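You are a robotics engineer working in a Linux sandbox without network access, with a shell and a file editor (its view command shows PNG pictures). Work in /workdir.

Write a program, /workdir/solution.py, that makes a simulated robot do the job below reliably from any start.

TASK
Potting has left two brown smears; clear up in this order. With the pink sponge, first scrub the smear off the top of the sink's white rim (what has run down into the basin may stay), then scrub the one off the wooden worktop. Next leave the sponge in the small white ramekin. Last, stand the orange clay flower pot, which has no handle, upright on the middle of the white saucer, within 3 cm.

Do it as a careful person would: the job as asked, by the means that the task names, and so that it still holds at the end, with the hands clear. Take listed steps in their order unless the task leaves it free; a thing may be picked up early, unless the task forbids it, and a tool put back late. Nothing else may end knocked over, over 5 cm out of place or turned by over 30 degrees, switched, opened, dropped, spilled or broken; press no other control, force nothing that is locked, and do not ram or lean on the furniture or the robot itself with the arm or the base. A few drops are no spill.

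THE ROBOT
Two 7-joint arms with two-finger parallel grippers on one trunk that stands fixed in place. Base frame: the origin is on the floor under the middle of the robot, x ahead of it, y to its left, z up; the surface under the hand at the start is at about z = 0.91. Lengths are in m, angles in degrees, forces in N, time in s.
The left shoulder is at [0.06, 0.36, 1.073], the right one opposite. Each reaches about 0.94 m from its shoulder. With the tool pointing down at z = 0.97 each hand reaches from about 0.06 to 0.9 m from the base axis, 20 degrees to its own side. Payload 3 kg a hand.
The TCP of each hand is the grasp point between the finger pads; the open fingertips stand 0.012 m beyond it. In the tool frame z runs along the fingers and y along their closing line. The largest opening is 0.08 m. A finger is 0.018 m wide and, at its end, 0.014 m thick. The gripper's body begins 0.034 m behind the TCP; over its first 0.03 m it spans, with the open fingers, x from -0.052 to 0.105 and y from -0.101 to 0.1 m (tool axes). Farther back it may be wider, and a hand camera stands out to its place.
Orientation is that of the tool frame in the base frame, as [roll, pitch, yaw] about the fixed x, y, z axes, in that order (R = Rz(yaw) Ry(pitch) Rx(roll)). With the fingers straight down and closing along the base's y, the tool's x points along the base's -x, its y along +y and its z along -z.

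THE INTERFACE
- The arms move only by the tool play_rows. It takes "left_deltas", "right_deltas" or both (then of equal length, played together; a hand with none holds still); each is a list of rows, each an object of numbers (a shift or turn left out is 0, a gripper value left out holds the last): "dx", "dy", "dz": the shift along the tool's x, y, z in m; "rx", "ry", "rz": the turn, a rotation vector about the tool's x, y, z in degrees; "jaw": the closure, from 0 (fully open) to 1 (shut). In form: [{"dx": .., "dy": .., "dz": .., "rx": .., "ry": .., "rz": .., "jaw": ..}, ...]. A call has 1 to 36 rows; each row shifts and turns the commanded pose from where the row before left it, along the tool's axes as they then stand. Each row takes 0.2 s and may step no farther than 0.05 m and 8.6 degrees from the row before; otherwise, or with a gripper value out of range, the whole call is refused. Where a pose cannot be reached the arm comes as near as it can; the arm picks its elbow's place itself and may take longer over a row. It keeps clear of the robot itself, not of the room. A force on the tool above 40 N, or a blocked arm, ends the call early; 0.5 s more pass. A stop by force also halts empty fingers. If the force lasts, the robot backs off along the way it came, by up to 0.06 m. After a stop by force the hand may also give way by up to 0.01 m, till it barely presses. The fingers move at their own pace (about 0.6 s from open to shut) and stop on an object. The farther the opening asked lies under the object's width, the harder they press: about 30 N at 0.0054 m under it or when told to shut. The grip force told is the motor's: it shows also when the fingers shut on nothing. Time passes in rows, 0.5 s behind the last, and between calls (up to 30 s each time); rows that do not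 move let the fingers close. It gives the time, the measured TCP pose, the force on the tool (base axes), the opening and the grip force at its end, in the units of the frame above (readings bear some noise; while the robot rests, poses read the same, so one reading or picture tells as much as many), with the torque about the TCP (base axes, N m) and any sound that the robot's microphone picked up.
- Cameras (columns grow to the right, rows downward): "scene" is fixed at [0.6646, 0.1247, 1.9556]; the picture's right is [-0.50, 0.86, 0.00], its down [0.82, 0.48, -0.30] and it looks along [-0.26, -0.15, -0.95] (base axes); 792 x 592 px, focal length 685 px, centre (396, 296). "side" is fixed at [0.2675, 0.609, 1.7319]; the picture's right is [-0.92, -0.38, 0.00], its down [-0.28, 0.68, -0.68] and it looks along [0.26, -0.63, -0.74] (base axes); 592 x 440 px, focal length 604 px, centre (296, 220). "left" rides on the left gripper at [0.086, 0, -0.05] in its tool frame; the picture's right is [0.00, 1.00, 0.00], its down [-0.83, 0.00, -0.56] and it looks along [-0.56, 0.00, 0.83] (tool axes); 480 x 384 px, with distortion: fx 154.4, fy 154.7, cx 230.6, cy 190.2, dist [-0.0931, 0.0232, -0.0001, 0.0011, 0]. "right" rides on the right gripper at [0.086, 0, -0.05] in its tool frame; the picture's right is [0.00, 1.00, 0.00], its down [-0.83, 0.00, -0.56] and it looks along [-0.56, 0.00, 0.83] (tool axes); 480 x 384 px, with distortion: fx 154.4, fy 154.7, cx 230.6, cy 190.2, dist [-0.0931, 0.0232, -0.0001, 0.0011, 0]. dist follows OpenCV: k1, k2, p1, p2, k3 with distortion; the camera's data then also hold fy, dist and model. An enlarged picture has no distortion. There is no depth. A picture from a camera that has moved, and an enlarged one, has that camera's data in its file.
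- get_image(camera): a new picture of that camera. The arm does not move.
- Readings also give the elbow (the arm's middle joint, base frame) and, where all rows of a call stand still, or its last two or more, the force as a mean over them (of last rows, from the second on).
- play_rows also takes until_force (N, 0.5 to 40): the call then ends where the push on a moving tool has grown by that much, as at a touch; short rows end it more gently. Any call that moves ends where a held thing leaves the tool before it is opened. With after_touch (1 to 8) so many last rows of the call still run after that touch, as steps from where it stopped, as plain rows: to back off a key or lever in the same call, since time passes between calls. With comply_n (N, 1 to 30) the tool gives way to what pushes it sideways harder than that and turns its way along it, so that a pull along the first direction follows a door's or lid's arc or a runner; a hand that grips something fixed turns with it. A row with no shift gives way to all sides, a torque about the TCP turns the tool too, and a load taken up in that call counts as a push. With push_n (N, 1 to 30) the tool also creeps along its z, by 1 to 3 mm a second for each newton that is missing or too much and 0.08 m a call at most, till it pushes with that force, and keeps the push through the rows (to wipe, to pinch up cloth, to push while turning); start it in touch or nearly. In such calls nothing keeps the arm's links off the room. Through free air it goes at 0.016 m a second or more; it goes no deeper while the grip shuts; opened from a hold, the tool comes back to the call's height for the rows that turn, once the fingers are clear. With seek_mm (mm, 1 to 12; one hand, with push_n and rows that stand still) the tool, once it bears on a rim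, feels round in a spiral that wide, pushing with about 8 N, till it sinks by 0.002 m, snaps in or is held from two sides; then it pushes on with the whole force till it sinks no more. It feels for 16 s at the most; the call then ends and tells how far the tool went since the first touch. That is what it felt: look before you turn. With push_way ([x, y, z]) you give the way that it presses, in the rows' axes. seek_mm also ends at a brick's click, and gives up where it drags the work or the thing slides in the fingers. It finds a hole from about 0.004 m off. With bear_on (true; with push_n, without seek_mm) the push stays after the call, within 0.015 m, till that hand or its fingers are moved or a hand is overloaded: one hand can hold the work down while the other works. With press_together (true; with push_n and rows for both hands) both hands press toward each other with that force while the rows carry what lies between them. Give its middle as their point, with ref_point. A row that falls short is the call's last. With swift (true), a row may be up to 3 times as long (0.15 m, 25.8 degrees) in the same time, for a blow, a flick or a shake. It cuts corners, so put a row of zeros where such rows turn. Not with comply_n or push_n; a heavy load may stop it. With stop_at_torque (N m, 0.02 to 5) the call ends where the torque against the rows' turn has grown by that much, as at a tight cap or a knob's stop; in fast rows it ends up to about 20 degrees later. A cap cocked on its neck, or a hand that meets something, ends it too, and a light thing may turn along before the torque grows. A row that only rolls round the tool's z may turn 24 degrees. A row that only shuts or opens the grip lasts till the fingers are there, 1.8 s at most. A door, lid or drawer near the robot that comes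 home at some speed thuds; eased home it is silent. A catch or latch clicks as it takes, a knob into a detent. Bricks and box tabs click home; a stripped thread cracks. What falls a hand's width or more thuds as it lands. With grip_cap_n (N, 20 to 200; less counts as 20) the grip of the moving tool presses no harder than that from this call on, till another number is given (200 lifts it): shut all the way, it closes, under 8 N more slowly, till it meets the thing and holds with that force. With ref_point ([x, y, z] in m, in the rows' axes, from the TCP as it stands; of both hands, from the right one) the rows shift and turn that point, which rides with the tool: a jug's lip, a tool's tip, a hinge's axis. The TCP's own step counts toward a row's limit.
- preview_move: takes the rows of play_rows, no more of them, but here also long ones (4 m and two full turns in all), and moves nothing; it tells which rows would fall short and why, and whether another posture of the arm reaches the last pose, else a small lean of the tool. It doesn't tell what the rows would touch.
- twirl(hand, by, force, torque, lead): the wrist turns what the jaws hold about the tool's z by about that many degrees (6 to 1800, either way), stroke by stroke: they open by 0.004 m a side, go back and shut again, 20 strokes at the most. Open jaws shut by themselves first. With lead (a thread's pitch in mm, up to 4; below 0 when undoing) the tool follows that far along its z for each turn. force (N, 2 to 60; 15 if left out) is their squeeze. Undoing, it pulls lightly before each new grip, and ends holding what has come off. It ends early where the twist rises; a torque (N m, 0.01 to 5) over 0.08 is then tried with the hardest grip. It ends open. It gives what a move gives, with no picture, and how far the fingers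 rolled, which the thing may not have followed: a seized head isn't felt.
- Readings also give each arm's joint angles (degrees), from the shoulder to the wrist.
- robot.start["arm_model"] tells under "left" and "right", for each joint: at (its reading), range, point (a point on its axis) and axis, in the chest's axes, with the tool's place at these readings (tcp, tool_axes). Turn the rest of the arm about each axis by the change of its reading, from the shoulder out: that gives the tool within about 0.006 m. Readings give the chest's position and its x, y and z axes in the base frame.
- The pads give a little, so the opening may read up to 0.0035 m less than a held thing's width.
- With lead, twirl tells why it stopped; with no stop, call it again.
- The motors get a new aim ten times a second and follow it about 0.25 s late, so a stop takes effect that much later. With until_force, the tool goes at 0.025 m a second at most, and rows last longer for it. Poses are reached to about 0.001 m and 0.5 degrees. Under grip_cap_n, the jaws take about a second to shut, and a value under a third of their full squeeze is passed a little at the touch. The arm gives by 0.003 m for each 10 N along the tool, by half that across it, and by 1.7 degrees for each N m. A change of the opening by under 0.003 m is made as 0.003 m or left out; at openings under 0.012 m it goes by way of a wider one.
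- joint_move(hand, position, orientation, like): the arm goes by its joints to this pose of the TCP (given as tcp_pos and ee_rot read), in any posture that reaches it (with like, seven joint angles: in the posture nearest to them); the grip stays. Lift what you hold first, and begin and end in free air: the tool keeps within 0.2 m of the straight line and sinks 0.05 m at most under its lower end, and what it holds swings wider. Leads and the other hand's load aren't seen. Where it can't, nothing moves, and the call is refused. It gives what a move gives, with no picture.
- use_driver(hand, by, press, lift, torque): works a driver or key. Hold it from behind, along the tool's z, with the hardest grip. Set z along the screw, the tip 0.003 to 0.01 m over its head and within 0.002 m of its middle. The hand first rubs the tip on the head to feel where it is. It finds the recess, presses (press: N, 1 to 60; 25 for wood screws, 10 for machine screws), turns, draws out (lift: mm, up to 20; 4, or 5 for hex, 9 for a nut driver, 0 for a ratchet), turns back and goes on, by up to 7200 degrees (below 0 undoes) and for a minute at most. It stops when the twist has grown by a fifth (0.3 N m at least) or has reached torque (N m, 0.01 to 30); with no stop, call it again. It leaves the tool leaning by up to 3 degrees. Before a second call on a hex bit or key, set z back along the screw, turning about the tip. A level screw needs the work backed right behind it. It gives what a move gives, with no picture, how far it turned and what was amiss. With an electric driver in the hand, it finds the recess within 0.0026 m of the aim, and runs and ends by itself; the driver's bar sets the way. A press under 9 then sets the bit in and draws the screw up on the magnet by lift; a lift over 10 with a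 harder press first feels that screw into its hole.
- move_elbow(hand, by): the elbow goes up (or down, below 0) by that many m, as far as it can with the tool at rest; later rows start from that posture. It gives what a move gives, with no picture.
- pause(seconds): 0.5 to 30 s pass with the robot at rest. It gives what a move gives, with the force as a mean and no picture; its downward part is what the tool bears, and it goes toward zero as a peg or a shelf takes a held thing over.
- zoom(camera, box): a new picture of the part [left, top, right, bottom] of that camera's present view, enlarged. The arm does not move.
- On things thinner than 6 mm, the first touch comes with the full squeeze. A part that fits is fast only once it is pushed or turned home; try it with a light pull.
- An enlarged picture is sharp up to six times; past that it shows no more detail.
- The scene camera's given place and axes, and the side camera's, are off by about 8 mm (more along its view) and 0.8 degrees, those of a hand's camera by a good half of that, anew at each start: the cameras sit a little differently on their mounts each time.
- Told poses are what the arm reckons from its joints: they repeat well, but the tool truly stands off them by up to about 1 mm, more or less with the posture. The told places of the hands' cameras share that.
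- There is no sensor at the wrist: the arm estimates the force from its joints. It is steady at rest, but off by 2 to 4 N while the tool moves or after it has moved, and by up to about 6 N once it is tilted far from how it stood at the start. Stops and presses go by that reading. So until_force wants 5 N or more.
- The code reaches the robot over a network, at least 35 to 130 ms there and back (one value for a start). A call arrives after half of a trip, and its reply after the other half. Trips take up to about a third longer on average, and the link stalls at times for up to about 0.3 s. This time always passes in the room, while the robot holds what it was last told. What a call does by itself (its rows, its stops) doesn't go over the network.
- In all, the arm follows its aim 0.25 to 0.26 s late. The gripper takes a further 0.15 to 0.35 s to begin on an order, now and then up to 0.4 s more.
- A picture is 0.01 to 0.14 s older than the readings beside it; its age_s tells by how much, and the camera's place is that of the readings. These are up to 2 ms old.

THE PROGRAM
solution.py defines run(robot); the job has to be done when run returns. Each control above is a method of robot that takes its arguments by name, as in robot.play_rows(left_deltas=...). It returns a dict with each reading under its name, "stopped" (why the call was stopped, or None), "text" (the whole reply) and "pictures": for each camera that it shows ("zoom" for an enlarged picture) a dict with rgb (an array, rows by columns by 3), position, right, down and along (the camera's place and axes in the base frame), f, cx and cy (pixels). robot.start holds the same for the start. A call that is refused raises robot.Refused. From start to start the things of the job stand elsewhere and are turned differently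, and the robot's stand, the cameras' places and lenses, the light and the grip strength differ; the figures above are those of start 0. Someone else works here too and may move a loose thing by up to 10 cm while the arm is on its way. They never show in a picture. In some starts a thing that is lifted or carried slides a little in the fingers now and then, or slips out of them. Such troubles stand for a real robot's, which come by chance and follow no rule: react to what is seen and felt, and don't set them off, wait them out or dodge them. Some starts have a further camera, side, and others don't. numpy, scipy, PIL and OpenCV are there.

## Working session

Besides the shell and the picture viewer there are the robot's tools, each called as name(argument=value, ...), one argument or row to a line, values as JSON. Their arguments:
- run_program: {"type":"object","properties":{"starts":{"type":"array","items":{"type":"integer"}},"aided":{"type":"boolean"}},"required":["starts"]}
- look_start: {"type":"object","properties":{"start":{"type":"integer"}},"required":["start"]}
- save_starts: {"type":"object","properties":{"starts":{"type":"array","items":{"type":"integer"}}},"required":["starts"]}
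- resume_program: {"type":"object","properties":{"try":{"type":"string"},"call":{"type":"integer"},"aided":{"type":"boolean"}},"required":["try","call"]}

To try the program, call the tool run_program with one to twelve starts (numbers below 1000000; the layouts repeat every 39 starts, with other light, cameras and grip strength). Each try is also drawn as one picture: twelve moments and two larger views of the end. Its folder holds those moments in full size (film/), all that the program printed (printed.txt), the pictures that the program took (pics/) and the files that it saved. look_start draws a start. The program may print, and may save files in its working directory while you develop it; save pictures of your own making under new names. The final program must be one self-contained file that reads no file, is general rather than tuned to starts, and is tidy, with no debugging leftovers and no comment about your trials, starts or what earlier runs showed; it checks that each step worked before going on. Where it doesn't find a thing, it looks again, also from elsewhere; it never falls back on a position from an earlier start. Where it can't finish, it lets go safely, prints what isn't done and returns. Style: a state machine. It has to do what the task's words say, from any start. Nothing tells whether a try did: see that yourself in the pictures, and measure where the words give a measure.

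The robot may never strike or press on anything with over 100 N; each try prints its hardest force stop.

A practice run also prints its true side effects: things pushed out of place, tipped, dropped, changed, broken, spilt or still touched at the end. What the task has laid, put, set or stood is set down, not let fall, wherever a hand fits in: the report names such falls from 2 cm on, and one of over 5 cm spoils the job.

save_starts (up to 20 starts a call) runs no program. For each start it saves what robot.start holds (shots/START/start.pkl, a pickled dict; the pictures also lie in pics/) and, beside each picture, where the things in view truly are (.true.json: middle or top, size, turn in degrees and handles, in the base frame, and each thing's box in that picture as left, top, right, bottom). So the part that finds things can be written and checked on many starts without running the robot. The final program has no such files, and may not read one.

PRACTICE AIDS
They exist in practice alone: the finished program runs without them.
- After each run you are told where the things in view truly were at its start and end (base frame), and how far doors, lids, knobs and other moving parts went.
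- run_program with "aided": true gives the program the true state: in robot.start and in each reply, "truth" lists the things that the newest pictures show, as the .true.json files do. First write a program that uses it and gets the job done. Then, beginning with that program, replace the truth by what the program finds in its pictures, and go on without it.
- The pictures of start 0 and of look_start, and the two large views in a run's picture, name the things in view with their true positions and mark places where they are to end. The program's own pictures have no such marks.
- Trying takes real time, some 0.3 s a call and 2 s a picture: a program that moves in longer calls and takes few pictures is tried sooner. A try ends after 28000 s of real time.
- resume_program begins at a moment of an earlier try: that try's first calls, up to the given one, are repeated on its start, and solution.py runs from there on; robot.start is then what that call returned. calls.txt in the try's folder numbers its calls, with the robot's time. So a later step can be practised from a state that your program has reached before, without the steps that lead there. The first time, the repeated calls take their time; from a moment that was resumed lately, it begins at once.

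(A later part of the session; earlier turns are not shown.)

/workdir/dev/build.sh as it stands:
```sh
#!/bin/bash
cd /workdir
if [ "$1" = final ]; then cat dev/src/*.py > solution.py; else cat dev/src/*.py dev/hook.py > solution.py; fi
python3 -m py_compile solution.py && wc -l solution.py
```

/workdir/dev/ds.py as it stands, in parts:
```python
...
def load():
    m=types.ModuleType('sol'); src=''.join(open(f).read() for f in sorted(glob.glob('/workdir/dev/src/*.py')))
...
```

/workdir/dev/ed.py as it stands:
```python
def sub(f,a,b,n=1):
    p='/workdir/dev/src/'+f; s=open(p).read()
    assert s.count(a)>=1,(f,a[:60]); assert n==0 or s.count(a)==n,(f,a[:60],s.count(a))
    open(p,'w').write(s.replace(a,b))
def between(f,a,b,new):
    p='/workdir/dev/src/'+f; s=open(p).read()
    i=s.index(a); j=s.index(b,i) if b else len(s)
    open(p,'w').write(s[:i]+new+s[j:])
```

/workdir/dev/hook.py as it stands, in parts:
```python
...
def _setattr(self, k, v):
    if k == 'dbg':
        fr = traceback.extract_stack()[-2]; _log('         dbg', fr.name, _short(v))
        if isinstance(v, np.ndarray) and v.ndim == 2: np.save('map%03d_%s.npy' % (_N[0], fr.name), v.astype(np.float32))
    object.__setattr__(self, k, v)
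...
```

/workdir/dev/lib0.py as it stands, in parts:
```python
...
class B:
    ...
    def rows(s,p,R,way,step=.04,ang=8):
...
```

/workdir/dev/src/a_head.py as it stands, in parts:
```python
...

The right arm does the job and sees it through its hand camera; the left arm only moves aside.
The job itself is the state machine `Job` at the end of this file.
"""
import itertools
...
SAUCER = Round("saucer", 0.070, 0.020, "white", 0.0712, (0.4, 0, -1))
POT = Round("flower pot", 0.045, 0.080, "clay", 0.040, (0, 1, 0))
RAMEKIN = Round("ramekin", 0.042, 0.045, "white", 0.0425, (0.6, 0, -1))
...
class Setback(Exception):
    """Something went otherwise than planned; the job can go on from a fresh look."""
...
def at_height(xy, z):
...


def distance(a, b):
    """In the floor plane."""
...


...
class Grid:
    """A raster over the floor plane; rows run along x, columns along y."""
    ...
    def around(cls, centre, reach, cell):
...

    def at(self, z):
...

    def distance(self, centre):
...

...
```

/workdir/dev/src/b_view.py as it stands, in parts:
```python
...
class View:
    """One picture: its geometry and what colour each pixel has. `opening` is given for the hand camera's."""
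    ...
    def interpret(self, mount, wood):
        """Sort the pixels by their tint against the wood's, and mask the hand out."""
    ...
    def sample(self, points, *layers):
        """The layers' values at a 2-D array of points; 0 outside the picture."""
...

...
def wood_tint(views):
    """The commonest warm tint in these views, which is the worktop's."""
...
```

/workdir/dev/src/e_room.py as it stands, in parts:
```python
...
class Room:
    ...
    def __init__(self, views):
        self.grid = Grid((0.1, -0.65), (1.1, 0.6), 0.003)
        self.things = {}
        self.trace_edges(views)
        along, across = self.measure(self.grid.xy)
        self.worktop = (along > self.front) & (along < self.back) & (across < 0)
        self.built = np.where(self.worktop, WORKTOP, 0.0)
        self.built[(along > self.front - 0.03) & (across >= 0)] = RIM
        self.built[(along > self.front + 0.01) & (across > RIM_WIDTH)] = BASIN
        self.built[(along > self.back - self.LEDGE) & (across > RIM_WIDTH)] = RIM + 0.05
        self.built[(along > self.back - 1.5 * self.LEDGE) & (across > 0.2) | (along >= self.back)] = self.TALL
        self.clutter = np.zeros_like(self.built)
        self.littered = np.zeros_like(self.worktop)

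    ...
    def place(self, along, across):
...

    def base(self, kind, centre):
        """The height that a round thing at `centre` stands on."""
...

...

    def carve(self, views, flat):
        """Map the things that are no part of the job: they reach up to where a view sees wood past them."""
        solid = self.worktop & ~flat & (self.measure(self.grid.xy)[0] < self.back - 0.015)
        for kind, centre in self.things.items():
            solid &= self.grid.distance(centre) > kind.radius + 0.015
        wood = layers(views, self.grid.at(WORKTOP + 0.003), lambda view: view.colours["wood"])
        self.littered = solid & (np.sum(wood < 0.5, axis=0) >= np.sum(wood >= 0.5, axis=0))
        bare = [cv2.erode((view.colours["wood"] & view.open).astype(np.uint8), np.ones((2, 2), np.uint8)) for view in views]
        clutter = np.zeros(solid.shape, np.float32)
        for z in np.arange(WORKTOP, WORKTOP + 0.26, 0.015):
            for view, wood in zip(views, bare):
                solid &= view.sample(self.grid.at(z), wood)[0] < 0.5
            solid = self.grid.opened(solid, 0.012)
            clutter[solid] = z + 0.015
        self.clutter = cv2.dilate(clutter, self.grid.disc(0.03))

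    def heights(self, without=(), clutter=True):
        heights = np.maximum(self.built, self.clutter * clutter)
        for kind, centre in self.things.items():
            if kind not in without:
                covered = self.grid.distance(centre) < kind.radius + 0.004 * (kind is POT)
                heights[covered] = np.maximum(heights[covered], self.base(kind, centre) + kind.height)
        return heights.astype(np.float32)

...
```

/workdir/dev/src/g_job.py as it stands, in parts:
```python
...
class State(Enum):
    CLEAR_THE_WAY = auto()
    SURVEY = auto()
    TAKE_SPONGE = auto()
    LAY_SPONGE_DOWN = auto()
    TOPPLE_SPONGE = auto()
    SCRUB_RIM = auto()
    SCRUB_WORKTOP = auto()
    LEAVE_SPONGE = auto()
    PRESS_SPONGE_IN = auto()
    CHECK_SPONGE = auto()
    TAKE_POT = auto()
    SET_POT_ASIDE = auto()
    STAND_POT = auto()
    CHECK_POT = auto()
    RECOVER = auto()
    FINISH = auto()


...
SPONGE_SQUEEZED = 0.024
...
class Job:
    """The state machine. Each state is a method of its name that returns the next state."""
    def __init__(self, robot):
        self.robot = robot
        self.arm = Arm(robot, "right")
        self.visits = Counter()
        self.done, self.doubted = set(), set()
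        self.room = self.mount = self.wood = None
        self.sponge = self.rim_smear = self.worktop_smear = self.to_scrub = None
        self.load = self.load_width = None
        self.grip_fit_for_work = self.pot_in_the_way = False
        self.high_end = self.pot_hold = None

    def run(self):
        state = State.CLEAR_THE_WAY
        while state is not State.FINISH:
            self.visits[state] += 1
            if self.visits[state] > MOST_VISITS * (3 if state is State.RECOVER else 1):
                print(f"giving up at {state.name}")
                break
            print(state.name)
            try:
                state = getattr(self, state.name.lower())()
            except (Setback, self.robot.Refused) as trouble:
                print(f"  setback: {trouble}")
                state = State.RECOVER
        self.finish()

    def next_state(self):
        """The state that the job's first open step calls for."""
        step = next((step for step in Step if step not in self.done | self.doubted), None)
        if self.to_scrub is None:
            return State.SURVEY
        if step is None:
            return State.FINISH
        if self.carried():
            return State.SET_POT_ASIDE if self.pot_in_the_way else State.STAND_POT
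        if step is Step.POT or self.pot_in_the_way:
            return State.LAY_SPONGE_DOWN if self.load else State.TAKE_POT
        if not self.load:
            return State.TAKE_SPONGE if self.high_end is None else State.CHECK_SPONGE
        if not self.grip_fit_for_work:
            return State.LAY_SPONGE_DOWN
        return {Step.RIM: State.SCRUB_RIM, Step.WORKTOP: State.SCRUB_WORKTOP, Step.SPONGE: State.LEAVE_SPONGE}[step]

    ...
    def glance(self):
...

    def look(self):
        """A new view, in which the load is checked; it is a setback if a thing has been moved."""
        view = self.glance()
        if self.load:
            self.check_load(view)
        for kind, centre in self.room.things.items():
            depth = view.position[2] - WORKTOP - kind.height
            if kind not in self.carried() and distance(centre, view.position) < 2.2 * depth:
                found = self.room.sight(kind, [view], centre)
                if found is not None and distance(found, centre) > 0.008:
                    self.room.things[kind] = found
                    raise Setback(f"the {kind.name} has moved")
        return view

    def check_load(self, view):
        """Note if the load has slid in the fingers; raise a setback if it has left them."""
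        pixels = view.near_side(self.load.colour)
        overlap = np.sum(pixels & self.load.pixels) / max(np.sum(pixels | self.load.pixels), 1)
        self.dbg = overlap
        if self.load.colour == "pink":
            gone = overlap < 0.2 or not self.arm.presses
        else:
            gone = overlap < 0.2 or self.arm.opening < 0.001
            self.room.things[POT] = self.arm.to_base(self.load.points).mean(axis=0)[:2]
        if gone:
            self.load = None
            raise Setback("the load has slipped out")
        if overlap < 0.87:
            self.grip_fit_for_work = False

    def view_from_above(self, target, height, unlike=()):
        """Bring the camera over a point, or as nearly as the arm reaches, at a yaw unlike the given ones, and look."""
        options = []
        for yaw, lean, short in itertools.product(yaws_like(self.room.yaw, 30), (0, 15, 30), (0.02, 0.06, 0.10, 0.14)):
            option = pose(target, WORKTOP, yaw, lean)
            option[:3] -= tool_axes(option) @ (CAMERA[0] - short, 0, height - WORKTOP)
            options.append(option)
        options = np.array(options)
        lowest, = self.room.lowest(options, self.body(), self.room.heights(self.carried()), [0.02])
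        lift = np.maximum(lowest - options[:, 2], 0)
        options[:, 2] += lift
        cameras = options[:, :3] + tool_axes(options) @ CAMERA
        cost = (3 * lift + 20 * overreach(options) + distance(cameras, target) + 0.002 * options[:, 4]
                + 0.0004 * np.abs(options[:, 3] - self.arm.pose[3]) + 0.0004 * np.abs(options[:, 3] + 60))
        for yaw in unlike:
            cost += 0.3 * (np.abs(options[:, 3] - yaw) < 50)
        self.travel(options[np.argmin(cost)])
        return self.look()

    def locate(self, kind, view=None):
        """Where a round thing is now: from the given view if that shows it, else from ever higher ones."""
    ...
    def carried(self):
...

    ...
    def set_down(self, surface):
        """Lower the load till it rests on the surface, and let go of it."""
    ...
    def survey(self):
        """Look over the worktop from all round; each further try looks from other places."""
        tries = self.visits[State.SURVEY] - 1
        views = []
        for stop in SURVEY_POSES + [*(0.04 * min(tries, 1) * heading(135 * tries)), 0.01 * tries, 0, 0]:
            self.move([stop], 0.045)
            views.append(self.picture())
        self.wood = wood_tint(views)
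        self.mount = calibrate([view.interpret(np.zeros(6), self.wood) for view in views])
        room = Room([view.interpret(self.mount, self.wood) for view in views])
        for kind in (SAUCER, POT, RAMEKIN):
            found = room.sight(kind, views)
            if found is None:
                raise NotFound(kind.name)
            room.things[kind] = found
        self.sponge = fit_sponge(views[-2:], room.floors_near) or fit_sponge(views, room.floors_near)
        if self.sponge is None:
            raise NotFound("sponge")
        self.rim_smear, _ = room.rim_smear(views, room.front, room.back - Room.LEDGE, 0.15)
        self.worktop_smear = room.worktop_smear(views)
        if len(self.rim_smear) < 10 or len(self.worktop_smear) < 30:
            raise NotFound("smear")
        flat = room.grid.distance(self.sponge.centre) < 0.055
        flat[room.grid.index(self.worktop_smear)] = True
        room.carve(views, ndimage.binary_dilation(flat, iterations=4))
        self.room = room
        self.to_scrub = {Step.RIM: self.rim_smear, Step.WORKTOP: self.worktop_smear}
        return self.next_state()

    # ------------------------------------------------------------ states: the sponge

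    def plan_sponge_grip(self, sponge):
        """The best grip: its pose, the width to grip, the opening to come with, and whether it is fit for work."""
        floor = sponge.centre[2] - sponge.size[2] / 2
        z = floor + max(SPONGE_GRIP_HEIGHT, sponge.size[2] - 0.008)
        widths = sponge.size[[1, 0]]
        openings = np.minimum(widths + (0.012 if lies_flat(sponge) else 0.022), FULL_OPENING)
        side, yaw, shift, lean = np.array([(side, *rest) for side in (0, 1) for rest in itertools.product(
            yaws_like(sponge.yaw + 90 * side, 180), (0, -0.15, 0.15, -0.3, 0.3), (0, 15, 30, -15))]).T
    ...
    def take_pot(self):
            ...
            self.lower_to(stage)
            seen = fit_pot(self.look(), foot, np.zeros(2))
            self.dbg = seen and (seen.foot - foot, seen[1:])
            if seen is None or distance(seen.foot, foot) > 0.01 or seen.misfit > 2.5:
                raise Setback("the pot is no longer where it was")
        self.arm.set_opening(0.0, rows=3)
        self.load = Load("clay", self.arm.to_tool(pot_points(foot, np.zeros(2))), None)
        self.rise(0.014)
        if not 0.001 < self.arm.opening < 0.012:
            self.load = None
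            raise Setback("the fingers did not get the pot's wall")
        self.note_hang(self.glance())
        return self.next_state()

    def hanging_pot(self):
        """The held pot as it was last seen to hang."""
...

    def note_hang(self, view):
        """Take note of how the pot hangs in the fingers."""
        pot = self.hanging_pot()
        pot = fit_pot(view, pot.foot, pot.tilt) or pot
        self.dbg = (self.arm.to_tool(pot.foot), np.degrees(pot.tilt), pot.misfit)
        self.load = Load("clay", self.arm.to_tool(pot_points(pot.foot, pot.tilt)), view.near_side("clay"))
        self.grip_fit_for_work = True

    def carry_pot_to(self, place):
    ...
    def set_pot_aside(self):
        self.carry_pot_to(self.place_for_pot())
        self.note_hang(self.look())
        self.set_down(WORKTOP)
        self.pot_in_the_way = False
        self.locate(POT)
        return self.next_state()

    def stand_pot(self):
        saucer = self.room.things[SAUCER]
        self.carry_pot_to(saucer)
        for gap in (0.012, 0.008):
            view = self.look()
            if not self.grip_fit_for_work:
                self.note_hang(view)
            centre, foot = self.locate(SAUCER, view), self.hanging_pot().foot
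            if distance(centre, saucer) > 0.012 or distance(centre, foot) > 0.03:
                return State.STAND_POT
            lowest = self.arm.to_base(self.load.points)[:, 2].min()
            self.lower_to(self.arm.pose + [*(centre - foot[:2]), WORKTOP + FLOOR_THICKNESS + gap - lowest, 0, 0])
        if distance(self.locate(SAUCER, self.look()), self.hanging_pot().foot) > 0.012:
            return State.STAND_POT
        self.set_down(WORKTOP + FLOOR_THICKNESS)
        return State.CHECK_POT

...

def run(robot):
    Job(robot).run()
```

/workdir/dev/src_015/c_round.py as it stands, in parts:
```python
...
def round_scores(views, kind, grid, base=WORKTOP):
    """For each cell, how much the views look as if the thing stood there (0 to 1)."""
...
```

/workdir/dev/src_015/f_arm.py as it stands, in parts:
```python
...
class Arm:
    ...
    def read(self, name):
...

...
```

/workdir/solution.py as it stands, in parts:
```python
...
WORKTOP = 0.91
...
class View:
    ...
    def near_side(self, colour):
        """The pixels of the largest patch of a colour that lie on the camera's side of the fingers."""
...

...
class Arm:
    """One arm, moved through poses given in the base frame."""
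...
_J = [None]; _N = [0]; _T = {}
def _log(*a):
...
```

```bash
cd /workdir && python3 - <<'E'
import sys; sys.path.insert(0,'/workdir/dev')
from ed import *
sub('a_head.py','''The right arm does the job and sees it through its hand camera; the left arm only moves aside.
''','''The right arm does the job and sees it through its hand camera; the left arm only moves aside.
The scene camera tells when someone has moved a thing.
''')
sub('e_room.py','''        self.things = {}
''','''        self.things = {}
        self.astray = None  # a thing that has left its place and is not yet found again
''')
sub('e_room.py','''    def carve(self''','''    def align(self, view):
        """The mount's error that makes a fixed camera's view show the round things at their places."""
        shifts = []
        for kind, centre in self.things.items():
            grid = Grid.around(centre, kind.radius + 0.05, 0.002)
            scores = round_scores([view], kind, grid) * (grid.distance(centre) < 0.045)
            shifts.append(centre - grid.xy[np.unravel_index(np.argmax(scores), scores.shape)])
        return np.concatenate([np.zeros(3), view.told_axes @ at_height(np.median(shifts, axis=0), 0)])

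    def vacated(self, kind, view):
        """Whether the view shows bare wood where a round thing should stand."""
        centre = self.things[kind]
        grid = Grid.around(centre, kind.radius, 0.003)
        wood, = view.sample(grid.at(self.base(kind, centre) + kind.height / 2), view.colours["wood"])
        self.dbg = kind.name, round(float(wood[grid.distance(centre) < 0.7 * kind.radius].mean()), 2)
        return wood[grid.distance(centre) < 0.7 * kind.radius].mean() > 0.15

    def carve(self''')
sub('e_room.py','''kind.radius + 0.004 * (kind is POT)
''','''kind.radius + 0.004 * (kind is POT) + 0.1 * (kind is self.astray)
''')
sub('g_job.py','''    SURVEY = auto()
''','''    SURVEY = auto()
    FIND_AGAIN = auto()
''')
sub('g_job.py','''        self.room = self.mount = self.wood = None
''','''        self.room = self.mount = self.wood = self.scene_mount = self.scene_wood = None
        self.watched = [POT, RAMEKIN, SAUCER]
''')
sub('g_job.py','''            try:
                state = getattr(self, state.name.lower())()
''','''            try:
                if self.room and state is not State.RECOVER:
                    self.watch()
                state = getattr(self, state.name.lower())()
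''')
sub('g_job.py','''        if self.carried():
            return State.SET_POT_ASIDE''','''        if self.room.astray:
            return State.FIND_AGAIN
        if self.carried():
            return State.SET_POT_ASIDE''')
between('g_job.py','    def look(self):','    def check_load(','''    def watch(self):
        """It is a setback if the scene camera shows that a thing has left its place."""
        view = View(self.robot.get_image(camera="scene")["pictures"]["scene"]).interpret(self.scene_mount, self.scene_wood)
        for kind in self.watched:
            if not self.room.astray and kind not in self.carried() and self.room.vacated(kind, view):
                self.room.astray = kind
                raise Setback(f"the {kind.name} has left its place")

    def look(self):
        """A new view from the hand, once the load and the things round it are checked."""
        view = self.glance()
        if self.load:
            self.check_load(view)
        self.watch()
        return view

''')
sub('g_job.py','''                self.room.things[kind] = found
                return found
''','''                self.room.things[kind] = found
                if kind is self.room.astray:
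                    self.room.astray = None
                return found
''')
sub('g_job.py','''        self.room = room
''','''        scene = View(self.robot.start["pictures"]["scene"])
        self.scene_wood = wood_tint([scene])
        self.scene_mount = room.align(scene.interpret(np.zeros(6), self.scene_wood))
        self.room = room
''')
sub('g_job.py','''    # ------------------------------------------------------------ states: the sponge
''','''    def find_again(self):
        """Find a thing that has left its place. If it is still there, the scene camera cannot judge it."""
        kind = self.room.astray
        before = self.room.things[kind]
        if distance(self.locate(kind), before) < 0.005:
            self.watched.remove(kind)
        return self.next_state()

    # ------------------------------------------------------------ states: the sponge
''')
sub('g_job.py','0.001 < self.arm.opening < 0.012','0.001 < self.arm.opening < 0.016')
E
python3 - <<'E'
p='/workdir/dev/hook.py'; s=open(p).read()
s=s.replace("""    if k == 'dbg':
""","""    if k == 'dbg' and isinstance(v, tuple) and len(v) == 2 and isinstance(v[0], str) and v[1] < .03: return
    if k == 'dbg':
""")
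s=s.replace("def run(robot):\n","""try: exec(open('/workdir/dev/fault.py').read())
except OSError: pass
def run(robot):
""") if False else s
open(p,'w').write(s)
E
dev/build.sh; dev/lg.sh runs/016_start3 STAND_POT | cut -c1-200 | head -20;  dev/lg.sh runs/015_start24 STAND_POT | cut -c1-200 | head -20
```

```text
1510 solution.py
142.8 STAND_POT
pic 24 [0.654, 0.004, 1.017, 20.1, 22.2] op 0.0039 gf 29.0 F [-0.3 1.3 0.5] er pot[0.664, -0.032, 0.978] tilt 4
dbg check_load 0.9254869533259831
sight ramekin None
pic 25 [0.658, -0.0, 1.007, 19.6, 22.2] op 0.0039 gf 29.1 F [ 1.7 1.2 -2. ] er pot[0.668, -0.036, 0.967] tilt 4
dbg check_load 0.9351169944998602
sight ramekin None
pic 26 [0.658, -0.001, 1.002, 19.638, 22.2] op 0.0039 gf 29.7 F [ 1.4 0.1 -1.1] er pot[0.668, -0.037, 0.963] tilt 4
dbg check_load 0.9359310603222181
sight ramekin None
STOP stopped in row 4 (right hand): the force on the tool changed by as much as was asked; the commanded pose now lies on the row's line, as far along as the tool got [ 0.6581 -0.0014 1.0005
STOP stopped in row 4 (right hand): the force on the tool changed by as much as was asked; the commanded pose now lies on the row's line, as far along as the tool got [ 0.6579 -0.0015 1.0001
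STOP stopped in row 4 (right hand): the force on the tool changed by as much as was asked; the commanded pose now lies on the row's line, as far along as the tool got [ 0.6579 -0.001 0.9997 
159.1 CHECK_POT
pic 27 [0.726, -0.067, 1.11, -29.802, 0.3] op 0.036 gf 0.1 F [1. 0.2 0.1] er pot[0.668, -0.035, 0.959] tilt 1
sight ramekin None
161.8 the pot stands 1 mm off the saucer's middle
166.6 done: scrub the smear off the sink's rim
166.6 done: scrub the smear off the worktop
166.6 done: leave the sponge in the ramekin
159.8 STAND_POT
pic 29 [0.609, -0.047, 1.014, 20.175, 22.1] op 0.0035 gf 33.3 F [ 1.1 -0.3 -1.6] er pot[0.624, -0.082, 0.975] tilt 10
dbg check_load 0.8281642022100038
sight ramekin None
dbg note_hang (([ 0.0213, -0.0386, 0.0769]), ([ 3.4856, -10.6523]), np.float64(0.5479967692616796))
pic 30 [0.603, -0.054, 1.018, 20.011, 22.201] op 0.0035 gf 32.9 F [-1.1 -0.6 -1.6] er pot[0.618, -0.089, 0.98] tilt 10
dbg check_load 0.979328165374677
sight ramekin None
pic 31 [0.602, -0.052, 1.013, 20.125, 22.1] op 0.0035 gf 32.6 F [ 0.2 -0.8 -2.6] er pot[0.618, -0.087, 0.975] tilt 10
dbg check_load 0.9855900463403796
sight ramekin None
STOP stopped in row 10 (right hand): the force on the tool changed by as much as was asked; the commanded pose now lies on the row's line, as far along as the tool got [ 0.6026 -0.0532 1.004
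175.6 CHECK_POT
pic 32 [0.69, -0.088, 1.109, -0.101, -0.2] op 0.0355 gf 0.2 F [ 0. -1.3 -0.2] er pot[0.625, -0.086, 0.959] tilt 1
sight ramekin None
177.8 the pot stands 1 mm off the saucer's middle
181.6 done: scrub the smear off the sink's rim
181.6 done: scrub the smear off the worktop
181.6 done: leave the sponge in the ramekin
181.6 done: stand the flower pot on the saucer
```

```bash
cd /workdir && python3 - <<'E'
import sys; sys.path.insert(0,'/workdir/dev')
from ed import *
between('g_job.py','    def check_load(','    def view_from_above(','''    def check_load(self, view):
        """Note if the load has slid in the fingers; it is a setback if it has left them."""
        pixels = view.near_side(self.load.colour)
        overlap = np.sum(pixels & self.load.pixels) / max(np.sum(pixels | self.load.pixels), 1)
        self.dbg = overlap
        if self.carried():
            self.room.things[POT] = self.hanging_pot().foot[:2]
        if overlap < 0.2 or not self.arm.presses or self.arm.opening < 0.001:
            self.room.astray = POT if self.carried() else self.room.astray
            self.load = None
            raise Setback("the load has slipped out")
        if self.carried():
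            self.note_hang(view)
        elif overlap < 0.87:
            self.grip_fit_for_work = False

''')
sub('g_job.py','''view.near_side("clay"))
        self.grip_fit_for_work = True
''','''view.near_side("clay"))
''')
sub('g_job.py','''            view = self.look()
            if not self.grip_fit_for_work:
                self.note_hang(view)
            centre, foot = self.locate(SAUCER, view), self.hanging_pot().foot
''','''            centre, foot = self.locate(SAUCER, self.look()), self.hanging_pot().foot
''')
sub('g_job.py','''        self.note_hang(self.look())
        self.set_down(WORKTOP)''','''        self.look()
        self.set_down(WORKTOP)''')
sub('g_job.py','''        if distance(self.locate(kind), before) < 0.005:
            self.watched.remove(kind)
''','''        if distance(self.locate(kind), before) < 0.005:
            self.watched = [other for other in self.watched if other is not kind]
''')
E
cat > dev/fault.py <<'E'


# ---- fault injection (dev only)
_F = {}
def _arm_faults(robot):
    key = '%.3f %.3f' % tuple(robot.start['right_tcp_pos'][:2])
    _F['list'] = [dict(f) for f in _FAULTS.get(key, [])]; _log('faults', _F['list'])
_state = [None]
_pr = print
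def print(*a):
    if a and a[0] in State.__members__: _state[0] = a[0]
    _pr(*a)
_play3 = Arm.play
def _play4(self, rows, **o):
    j = _J[0]
    for f in _F.get('list', []):
        if f.get('done') or f['state'] != _state[0] or self.side != 'right' or 'dx' not in rows[0]: continue
        f['n'] = f.get('n', 0) + 1
        if f['n'] < f.get('call', 1): continue
        f['done'] = True
        if f['what'] == 'drop':
            k = max(1, int(len(rows) * f['at'])); _play3(self, rows[:k], **o)
            jaw = 1.0 if self.opening < .016 else 1 - SPONGE_SQUEEZED / .08
            self.reply = self.robot.play_rows(right_deltas=[{'jaw': .6 if jaw == 1 else .2}, {}, {}, {}] + [{'dz': -f.get('up', .008) / 2}] * 2)
            self.reply = self.robot.play_rows(right_deltas=[{'jaw': jaw}, {}, {}])
            _log('   FAULT drop', self.pose, self.opening, self.read('grip_force'))
            return 'stopped in row %d (right hand): the held thing left the tool' % k
    return _play3(self, rows, **o)
Arm.play = _play4
for _name in [s.name for s in State if s.name not in ('FINISH', 'RECOVER')]:
    def _wrap(name, inner):
        def outer(self):
            for f in _F.get('list', []):
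                if f['what'] == 'belief' and f['state'] == name and not f.get('done'):
                    f['done'] = True; k = dict(pot=POT, saucer=SAUCER, ramekin=RAMEKIN)[f['kind']]
                    self.room.things[k] = self.room.things[k] + f['by']; _log('   FAULT belief', f)
            return inner(self)
        return outer
    setattr(Job, _name.lower(), _wrap(_name, getattr(Job, _name.lower())))
Job.__dict__
_run0 = run
def run(robot):
    _arm_faults(robot); _run0(robot)
E
sed -i "s/if f.get('done') or f\['state'\] != _state\[0\]/if f['what'] != 'drop' or f.get('done') or f['state'] != _state[0]/" dev/fault.py
cat > dev/mkfault.py <<'E'
# usage: python3 dev/mkfault.py "{start: [fault,...]}"  -> appends the fault hook to solution.py
import sys,pickle
F=eval(sys.argv[1]); M={}
for s,fs in F.items():
    d=pickle.load(open('/workdir/shots/%d/start.pkl'%s,'rb')); M['%.3f %.3f'%tuple(d['right_tcp_pos'][:2])]=fs
assert len(M)==len(F)
open('/workdir/solution.py','a').write('\n_FAULTS = %r\n'%M+open('/workdir/dev/fault.py').read())
E
dev/build.sh && python3 dev/mkfault.py "{
29:[dict(what='drop',state='SCRUB_WORKTOP',at=.5)],
31:[dict(what='drop',state='SCRUB_RIM',at=1.0)],
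32:[dict(what='drop',state='LEAVE_SPONGE',at=.85)],
33:[dict(what='drop',state='STAND_POT',at=.4)],
35:[dict(what='drop',state='STAND_POT',at=.72)],
37:[dict(what='belief',state='STAND_POT',kind='saucer',by=[-.04,-.06]),dict(what='belief',state='SCRUB_WORKTOP',kind='pot',by=[.05,-.03])],
}" && python3 -m py_compile solution.py
```

```text
1506 solution.py
```

run_program(
  starts=[29,31,32,33,35,37],
  aided=true,
)

```text
start 29: the program ran to its end; ended at 186 s after 133 calls; force stops 0; side effects: none; picture: runs/017_start29/film.png
truly, at the start (base frame, m): pink sponge middle [0.43, -0.02, 0.923]; ramekin middle [0.555, 0.006, 0.933], turned 49.0 degrees; flower pot middle [0.515, -0.121, 0.95], turned -97.0 degrees; saucer middle [0.758, -0.045, 0.92], turned -176.0 degrees; kettle lid middle [0.655, -0.337, 1.125], turned to -0.0 degrees (shut 0.0, open 82.0); tap spout middle [0.762, 0.345, 1.175], turned to 0.0 degrees (shut -50.0, open 50.0); red mug middle [0.406, -0.397, 0.956], turned -70.0 degrees; kettle switch middle [0.546, -0.352, 0.948], turned to 0.0 degrees (shut 0.0, open 14.0); kettle middle [0.645, -0.363, 1.024], turned -110.0 degrees; long spoon middle [0.41, -0.28, 0.913], turned -82.0 degrees; kettle base middle [0.656, -0.333, 0.921], turned -110.0 degrees; salad spinner lid middle [0.439, -0.64, 1.051], turned to -0.0 degrees (shut 0.0, open 100.0); cold tap middle [0.83, 0.274, 0.97], turned to 0.0 degrees (shut 0.0, open 90.0); sink plug middle [0.83, 0.12, 0.947], turned -90.0 degrees; salad spinner basket middle [0.44, -0.64, 0.968], turned to -0.0 degrees (shut 0.0, open 360.0); vinegar cruet middle [0.963, 0.22, 1.085], turned -90.0 degrees
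truly, at the end (base frame, m): pink sponge middle [0.556, 0.006, 0.934]; ramekin middle [0.556, 0.006, 0.933], turned 49.0 degrees; flower pot middle [0.757, -0.044, 0.959], turned -93.0 degrees; saucer middle [0.758, -0.045, 0.92], turned -176.0 degrees; kettle lid middle [0.655, -0.337, 1.125], turned to -0.0 degrees (shut 0.0, open 82.0); long spoon middle [0.41, -0.28, 0.913], turned -82.0 degrees; red mug middle [0.406, -0.397, 0.956], turned -70.0 degrees; kettle switch middle [0.546, -0.352, 0.948], turned to 0.0 degrees (shut 0.0, open 14.0); kettle middle [0.645, -0.363, 1.024], turned -110.0 degrees; kettle base middle [0.656, -0.333, 0.921], turned -110.0 degrees
truly, parts that move: kettle lid turns from 0 (shut) to 82 (open) degrees: -0 at the start, -0 to -0 on the way, -0 at the end; tap spout turns from -50 (shut) to 50 (open) degrees: 0 at the start, 0 to 0 on the way, 0 at the end; kettle switch turns from 0 (shut) to 14 (open) degrees: 0 at the start, 0 to 0 on the way, 0 at the end; salad spinner lid turns from 0 (shut) to 100 (open) degrees: -0 at the start, -0 to -0 on the way, -0 at the end; cold tap turns from 0 (shut) to 90 (open) degrees: 0 at the start, 0 to 0 on the way, 0 at the end; salad spinner basket turns from 0 (shut) to 360 (open) degrees: -0 at the start, -0 to -0 on the way, -0 at the end; hot tap turns from 0 (shut) to 90 (open) degrees: 0 at the start, 0 to 0 on the way, 0 at the end; kettle socket switch turns from -9 (shut) to 9 (open) degrees: 9 at the start, 9 to 9 on the way, 9 at the end
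done ['POT', 'RIM', 'SPONGE', 'WORKTOP'] visits {'TAKE_SPONGE': 2, 'SCRUB_WORKTOP': 2, 'RECOVER': 2} cpu 8

start 31: the program ran to its end; ended at 230 s after 182 calls; force stops 0; side effects: none; picture: runs/017_start31/film.png
truly, at the start (base frame, m): pink sponge middle [0.43, -0.02, 0.923]; ramekin middle [0.527, -0.002, 0.933], turned -20.0 degrees; flower pot middle [0.53, -0.17, 0.95], turned -90.0 degrees; saucer middle [0.712, -0.097, 0.92], turned -62.0 degrees; kettle lid middle [0.655, -0.337, 1.125], turned to -0.0 degrees (shut 0.0, open 82.0); kettle middle [0.645, -0.363, 1.024], turned -110.0 degrees; kettle switch middle [0.546, -0.352, 0.948], turned to 0.0 degrees (shut 0.0, open 14.0); tap spout middle [0.762, 0.345, 1.175], turned to 0.0 degrees (shut -50.0, open 50.0); kettle base middle [0.656, -0.333, 0.921], turned -110.0 degrees; red mug middle [0.406, -0.397, 0.956], turned -70.0 degrees; long spoon middle [0.41, -0.28, 0.913], turned -82.0 degrees; sink plug middle [0.83, 0.12, 0.947], turned -90.0 degrees; cold tap middle [0.83, 0.274, 0.97], turned to 0.0 degrees (shut 0.0, open 90.0); kettle plug middle [0.871, -0.45, 1.114], turned -90.0 degrees; fox planter middle [0.943, 0.087, 1.068], turned -90.0 degrees; kettle socket switch middle [0.879, -0.476, 1.149], turned to 9.0 degrees (shut -9.0, open 9.0)
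truly, at the end (base frame, m): pink sponge middle [0.527, -0.002, 0.934]; ramekin middle [0.527, -0.002, 0.933], turned -20.0 degrees; flower pot middle [0.711, -0.096, 0.959], turned -92.0 degrees; saucer middle [0.712, -0.097, 0.92], turned -62.0 degrees; kettle lid middle [0.655, -0.337, 1.125], turned to -0.0 degrees (shut 0.0, open 82.0); long spoon middle [0.41, -0.28, 0.913], turned -82.0 degrees; red mug middle [0.406, -0.397, 0.956], turned -70.0 degrees; kettle switch middle [0.546, -0.352, 0.948], turned to 0.0 degrees (shut 0.0, open 14.0); kettle middle [0.645, -0.363, 1.024], turned -110.0 degrees; kettle base middle [0.656, -0.333, 0.921], turned -110.0 degrees
truly, parts that move: kettle lid turns from 0 (shut) to 82 (open) degrees: -0 at the start, -0 to -0 on the way, -0 at the end; kettle switch turns from 0 (shut) to 14 (open) degrees: 0 at the start, 0 to 0 on the way, 0 at the end; tap spout turns from -50 (shut) to 50 (open) degrees: 0 at the start, 0 to 0 on the way, 0 at the end; cold tap turns from 0 (shut) to 90 (open) degrees: 0 at the start, 0 to 0 on the way, 0 at the end; kettle socket switch turns from -9 (shut) to 9 (open) degrees: 9 at the start, 9 to 9 on the way, 9 at the end; salad spinner lid turns from 0 (shut) to 100 (open) degrees: -0 at the start, -0 to -0 on the way, -0 at the end; salad spinner basket turns from 0 (shut) to 360 (open) degrees: -0 at the start, -0 to -0 on the way, -0 at the end
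done ['POT', 'RIM', 'SPONGE', 'WORKTOP'] visits {'TAKE_SPONGE': 4, 'LAY_SPONGE_DOWN': 2, 'SCRUB_RIM': 2, 'RECOVER': 2} cpu 9

start 32: the program ran to its end; ended at 181 s after 130 calls; force stops 0; side effects: none; picture: runs/017_start32/film.png
truly, at the start (base frame, m): pink sponge middle [0.38, -0.07, 0.923]; ramekin middle [0.557, -0.062, 0.933], turned 68.0 degrees; flower pot middle [0.477, -0.191, 0.95], turned -73.0 degrees; saucer middle [0.722, -0.11, 0.92], turned 119.0 degrees; kettle lid middle [0.605, -0.387, 1.125], turned to -0.0 degrees (shut 0.0, open 82.0); kettle middle [0.595, -0.413, 1.024], turned -110.0 degrees; kettle switch middle [0.496, -0.402, 0.948], turned to 0.0 degrees (shut 0.0, open 14.0); kettle base middle [0.606, -0.383, 0.921], turned -110.0 degrees; tap spout middle [0.712, 0.295, 1.175], turned to 0.0 degrees (shut -50.0, open 50.0); kettle plug middle [0.821, -0.5, 1.114], turned -90.0 degrees; kettle socket switch middle [0.829, -0.526, 1.149], turned to 9.0 degrees (shut -9.0, open 9.0); red mug middle [0.356, -0.447, 0.956], turned -70.0 degrees; long spoon middle [0.36, -0.33, 0.913], turned -82.0 degrees; kettle cord middle [0.787, -0.481, 0.963]; sugar canister lid middle [0.74, -0.66, 1.055], turned -90.0 degrees; sink plug middle [0.78, 0.07, 0.947], turned -90.0 degrees
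truly, at the end (base frame, m): pink sponge middle [0.557, -0.062, 0.933]; ramekin middle [0.557, -0.061, 0.933], turned 67.0 degrees; flower pot middle [0.721, -0.109, 0.959], turned -72.0 degrees; saucer middle [0.722, -0.11, 0.92], turned 119.0 degrees; kettle lid middle [0.605, -0.387, 1.125], turned to -0.0 degrees (shut 0.0, open 82.0); long spoon middle [0.36, -0.33, 0.913], turned -82.0 degrees; kettle switch middle [0.496, -0.402, 0.948], turned to 0.0 degrees (shut 0.0, open 14.0); red mug middle [0.356, -0.447, 0.956], turned -70.0 degrees; kettle middle [0.595, -0.413, 1.024], turned -110.0 degrees; kettle base middle [0.606, -0.383, 0.921], turned -110.0 degrees; tap spout middle [0.712, 0.295, 1.175], turned to 0.0 degrees (shut -50.0, open 50.0)
truly, parts that move: kettle lid turns from 0 (shut) to 82 (open) degrees: -0 at the start, -0 to -0 on the way, -0 at the end; kettle switch turns from 0 (shut) to 14 (open) degrees: 0 at the start, 0 to 0 on the way, 0 at the end; tap spout turns from -50 (shut) to 50 (open) degrees: 0 at the start, 0 to 0 on the way, 0 at the end; kettle socket switch turns from -9 (shut) to 9 (open) degrees: 9 at the start, 9 to 9 on the way, 9 at the end; salad spinner lid turns from 0 (shut) to 100 (open) degrees: -0 at the start, -0 to -0 on the way, -0 at the end; cold tap turns from 0 (shut) to 90 (open) degrees: 0 at the start, 0 to 0 on the way, 0 at the end
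done ['POT', 'RIM', 'SPONGE', 'WORKTOP'] visits {'TAKE_SPONGE': 2, 'LEAVE_SPONGE': 2, 'RECOVER': 2} cpu 7

start 33: the program ran to its end; ended at 189 s after 135 calls; force stops 0; side effects: saucer was pushed out of place; picture: runs/017_start33/film.png
truly, at the start (base frame, m): pink sponge middle [0.43, -0.02, 0.923]; ramekin middle [0.536, 0.001, 0.933], turned 117.0 degrees; flower pot middle [0.474, -0.135, 0.95], turned 120.0 degrees; saucer middle [0.744, -0.112, 0.92], turned -85.0 degrees; kettle lid middle [0.655, -0.337, 1.125], turned to -0.0 degrees (shut 0.0, open 82.0); red mug middle [0.406, -0.398, 0.956], turned -70.0 degrees; kettle switch middle [0.546, -0.352, 0.948], turned to 0.0 degrees (shut 0.0, open 14.0); tap spout middle [0.762, 0.345, 1.175], turned to 0.0 degrees (shut -50.0, open 50.0); kettle middle [0.645, -0.363, 1.024], turned -110.0 degrees; long spoon middle [0.41, -0.28, 0.913], turned -82.0 degrees; kettle base middle [0.656, -0.333, 0.921], turned -110.0 degrees; salad spinner lid middle [0.438, -0.64, 1.051], turned to -0.0 degrees (shut 0.0, open 100.0); salad spinner basket middle [0.44, -0.64, 0.968], turned to -0.0 degrees (shut 0.0, open 360.0); cold tap middle [0.83, 0.274, 0.97], turned to 0.0 degrees (shut 0.0, open 90.0)
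truly, at the end (base frame, m): pink sponge middle [0.536, 0.0, 0.934]; ramekin middle [0.536, 0.001, 0.933], turned 116.0 degrees; flower pot middle [0.598, -0.18, 0.95], turned 126.0 degrees; saucer middle [0.824, -0.116, 0.92], turned -82.0 degrees; kettle lid middle [0.655, -0.337, 1.125], turned to -0.0 degrees (shut 0.0, open 82.0); long spoon middle [0.41, -0.28, 0.913], turned -82.0 degrees; red mug middle [0.406, -0.398, 0.956], turned -70.0 degrees; kettle switch middle [0.546, -0.352, 0.948], turned to 0.0 degrees (shut 0.0, open 14.0); kettle middle [0.645, -0.363, 1.024], turned -110.0 degrees; kettle base middle [0.656, -0.333, 0.921], turned -110.0 degrees
truly, parts that move: kettle lid turns from 0 (shut) to 82 (open) degrees: -0 at the start, -0 to -0 on the way, -0 at the end; kettle switch turns from 0 (shut) to 14 (open) degrees: 0 at the start, 0 to 0 on the way, 0 at the end; tap spout turns from -50 (shut) to 50 (open) degrees: 0 at the start, 0 to 0 on the way, 0 at the end; salad spinner lid turns from 0 (shut) to 100 (open) degrees: -0 at the start, -0 to -0 on the way, -0 at the end; salad spinner basket turns from 0 (shut) to 360 (open) degrees: -0 at the start, -0 to -0 on the way, -0 at the end; cold tap turns from 0 (shut) to 90 (open) degrees: 0 at the start, 0 to 0 on the way, 0 at the end; kettle socket switch turns from -9 (shut) to 9 (open) degrees: 9 at the start, 9 to 9 on the way, 9 at the end
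done ['RIM', 'SPONGE', 'WORKTOP'] visits {'STAND_POT': 9} cpu 8

start 35: the program ran to its end; ended at 254 s after 173 calls; force stops 0; side effects: none; picture: runs/017_start35/film.png
truly, at the start (base frame, m): pink sponge middle [0.38, 0.03, 0.923]; ramekin middle [0.496, 0.047, 0.933], turned 65.0 degrees; flower pot middle [0.449, -0.091, 0.95], turned 125.0 degrees; saucer middle [0.759, -0.025, 0.92], turned 37.0 degrees; kettle lid middle [0.605, -0.287, 1.125], turned to -0.0 degrees (shut 0.0, open 82.0); kettle middle [0.595, -0.313, 1.024], turned -110.0 degrees; tap spout middle [0.712, 0.395, 1.175], turned to 0.0 degrees (shut -50.0, open 50.0); kettle plug middle [0.821, -0.4, 1.114], turned -90.0 degrees; kettle socket switch middle [0.829, -0.426, 1.149], turned to 9.0 degrees (shut -9.0, open 9.0); kettle switch middle [0.496, -0.302, 0.948], turned to 0.0 degrees (shut 0.0, open 14.0); kettle base middle [0.606, -0.283, 0.921], turned -110.0 degrees; sink plug middle [0.78, 0.17, 0.947], turned -90.0 degrees; kettle cord middle [0.787, -0.381, 0.963]; cold tap middle [0.78, 0.324, 0.97], turned to 0.0 degrees (shut 0.0, open 90.0); sugar canister lid middle [0.74, -0.56, 1.055], turned -90.0 degrees; red mug middle [0.356, -0.348, 0.956], turned -70.0 degrees
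truly, at the end (base frame, m): pink sponge middle [0.495, 0.048, 0.934]; ramekin middle [0.495, 0.049, 0.933], turned 65.0 degrees; flower pot middle [0.654, -0.041, 0.961], turned 118.0 degrees; saucer middle [0.761, -0.025, 0.92], turned 37.0 degrees; kettle lid middle [0.605, -0.287, 1.125], turned to -0.0 degrees (shut 0.0, open 82.0); kettle switch middle [0.496, -0.302, 0.948], turned to 0.0 degrees (shut 0.0, open 14.0); red mug middle [0.356, -0.348, 0.956], turned -70.0 degrees; long spoon middle [0.36, -0.23, 0.913], turned -82.0 degrees; kettle middle [0.595, -0.313, 1.024], turned -110.0 degrees; kettle base middle [0.606, -0.283, 0.921], turned -110.0 degrees; tap spout middle [0.712, 0.395, 1.175], turned to 0.0 degrees (shut -50.0, open 50.0); salad spinner lid middle [0.388, -0.59, 1.051], turned to -0.0 degrees (shut 0.0, open 100.0)
truly, parts that move: kettle lid turns from 0 (shut) to 82 (open) degrees: -0 at the start, -0 to -0 on the way, -0 at the end; tap spout turns from -50 (shut) to 50 (open) degrees: 0 at the start, 0 to 0 on the way, 0 at the end; kettle socket switch turns from -9 (shut) to 9 (open) degrees: 9 at the start, 9 to 9 on the way, 9 at the end; kettle switch turns from 0 (shut) to 14 (open) degrees: 0 at the start, 0 to 0 on the way, 0 at the end; cold tap turns from 0 (shut) to 90 (open) degrees: 0 at the start, 0 to 0 on the way, 0 at the end; salad spinner lid turns from 0 (shut) to 100 (open) degrees: -0 at the start, -0 to -0 on the way, -0 at the end; salad spinner basket turns from 0 (shut) to 360 (open) degrees: -0 at the start, -0 to -0 on the way, -0 at the end
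done ['RIM', 'SPONGE', 'WORKTOP'] visits {'TAKE_POT': 9, 'RECOVER': 8} cpu 9

start 37: the program ran to its end; ended at 187 s after 130 calls; force stops 0; side effects: none; picture: runs/017_start37/film.png
truly, at the start (base frame, m): pink sponge middle [0.43, -0.07, 0.923]; ramekin middle [0.535, -0.05, 0.933], turned 62.0 degrees; flower pot middle [0.503, -0.184, 0.95], turned -97.0 degrees; saucer middle [0.682, -0.084, 0.92], turned 176.0 degrees; kettle lid middle [0.655, -0.387, 1.125], turned to -0.0 degrees (shut 0.0, open 82.0); kettle middle [0.645, -0.413, 1.024], turned -110.0 degrees; kettle switch middle [0.546, -0.402, 0.948], turned to 0.0 degrees (shut 0.0, open 14.0); red mug middle [0.406, -0.447, 0.956], turned -70.0 degrees; tap spout middle [0.762, 0.295, 1.175], turned to 0.0 degrees (shut -50.0, open 50.0); kettle base middle [0.656, -0.383, 0.921], turned -110.0 degrees; long spoon middle [0.41, -0.33, 0.913], turned -82.0 degrees; salad spinner lid middle [0.439, -0.69, 1.051], turned to -0.0 degrees (shut 0.0, open 100.0); kettle plug middle [0.871, -0.5, 1.114], turned -90.0 degrees; salad spinner basket middle [0.44, -0.69, 0.968], turned to -0.0 degrees (shut 0.0, open 360.0); kettle socket switch middle [0.879, -0.526, 1.149], turned to 9.0 degrees (shut -9.0, open 9.0); sugar canister lid middle [0.79, -0.66, 1.055], turned -90.0 degrees
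truly, at the end (base frame, m): pink sponge middle [0.536, -0.049, 0.934]; ramekin middle [0.535, -0.048, 0.933], turned 61.0 degrees; flower pot middle [0.681, -0.083, 0.959], turned -93.0 degrees; saucer middle [0.682, -0.084, 0.92], turned 176.0 degrees; kettle lid middle [0.655, -0.387, 1.125], turned to -0.0 degrees (shut 0.0, open 82.0); long spoon middle [0.41, -0.33, 0.913], turned -82.0 degrees; red mug middle [0.406, -0.447, 0.956], turned -70.0 degrees; kettle switch middle [0.546, -0.402, 0.948], turned to 0.0 degrees (shut 0.0, open 14.0); kettle middle [0.645, -0.413, 1.024], turned -110.0 degrees; kettle base middle [0.656, -0.383, 0.921], turned -110.0 degrees
truly, parts that move: kettle lid turns from 0 (shut) to 82 (open) degrees: -0 at the start, -0 to -0 on the way, -0 at the end; kettle switch turns from 0 (shut) to 14 (open) degrees: 0 at the start, 0 to 0 on the way, 0 at the end; tap spout turns from -50 (shut) to 50 (open) degrees: 0 at the start, 0 to 0 on the way, 0 at the end; salad spinner lid turns from 0 (shut) to 100 (open) degrees: -0 at the start, -0 to -0 on the way, -0 at the end; salad spinner basket turns from 0 (shut) to 360 (open) degrees: -0 at the start, -0 to -0 on the way, -0 at the end; kettle socket switch turns from -9 (shut) to 9 (open) degrees: 9 at the start, 9 to 9 on the way, 9 at the end; cold tap turns from 0 (shut) to 90 (open) degrees: 0 at the start, 0 to 0 on the way, 0 at the end; hot tap turns from 0 (shut) to 90 (open) degrees: 0 at the start, 0 to 0 on the way, 0 at the end
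done ['POT', 'RIM', 'SPONGE', 'WORKTOP'] visits {'SCRUB_WORKTOP': 2, 'RECOVER': 2, 'FIND_AGAIN': 2, 'TAKE_POT': 2, 'STAND_POT': 2} cpu 8
```

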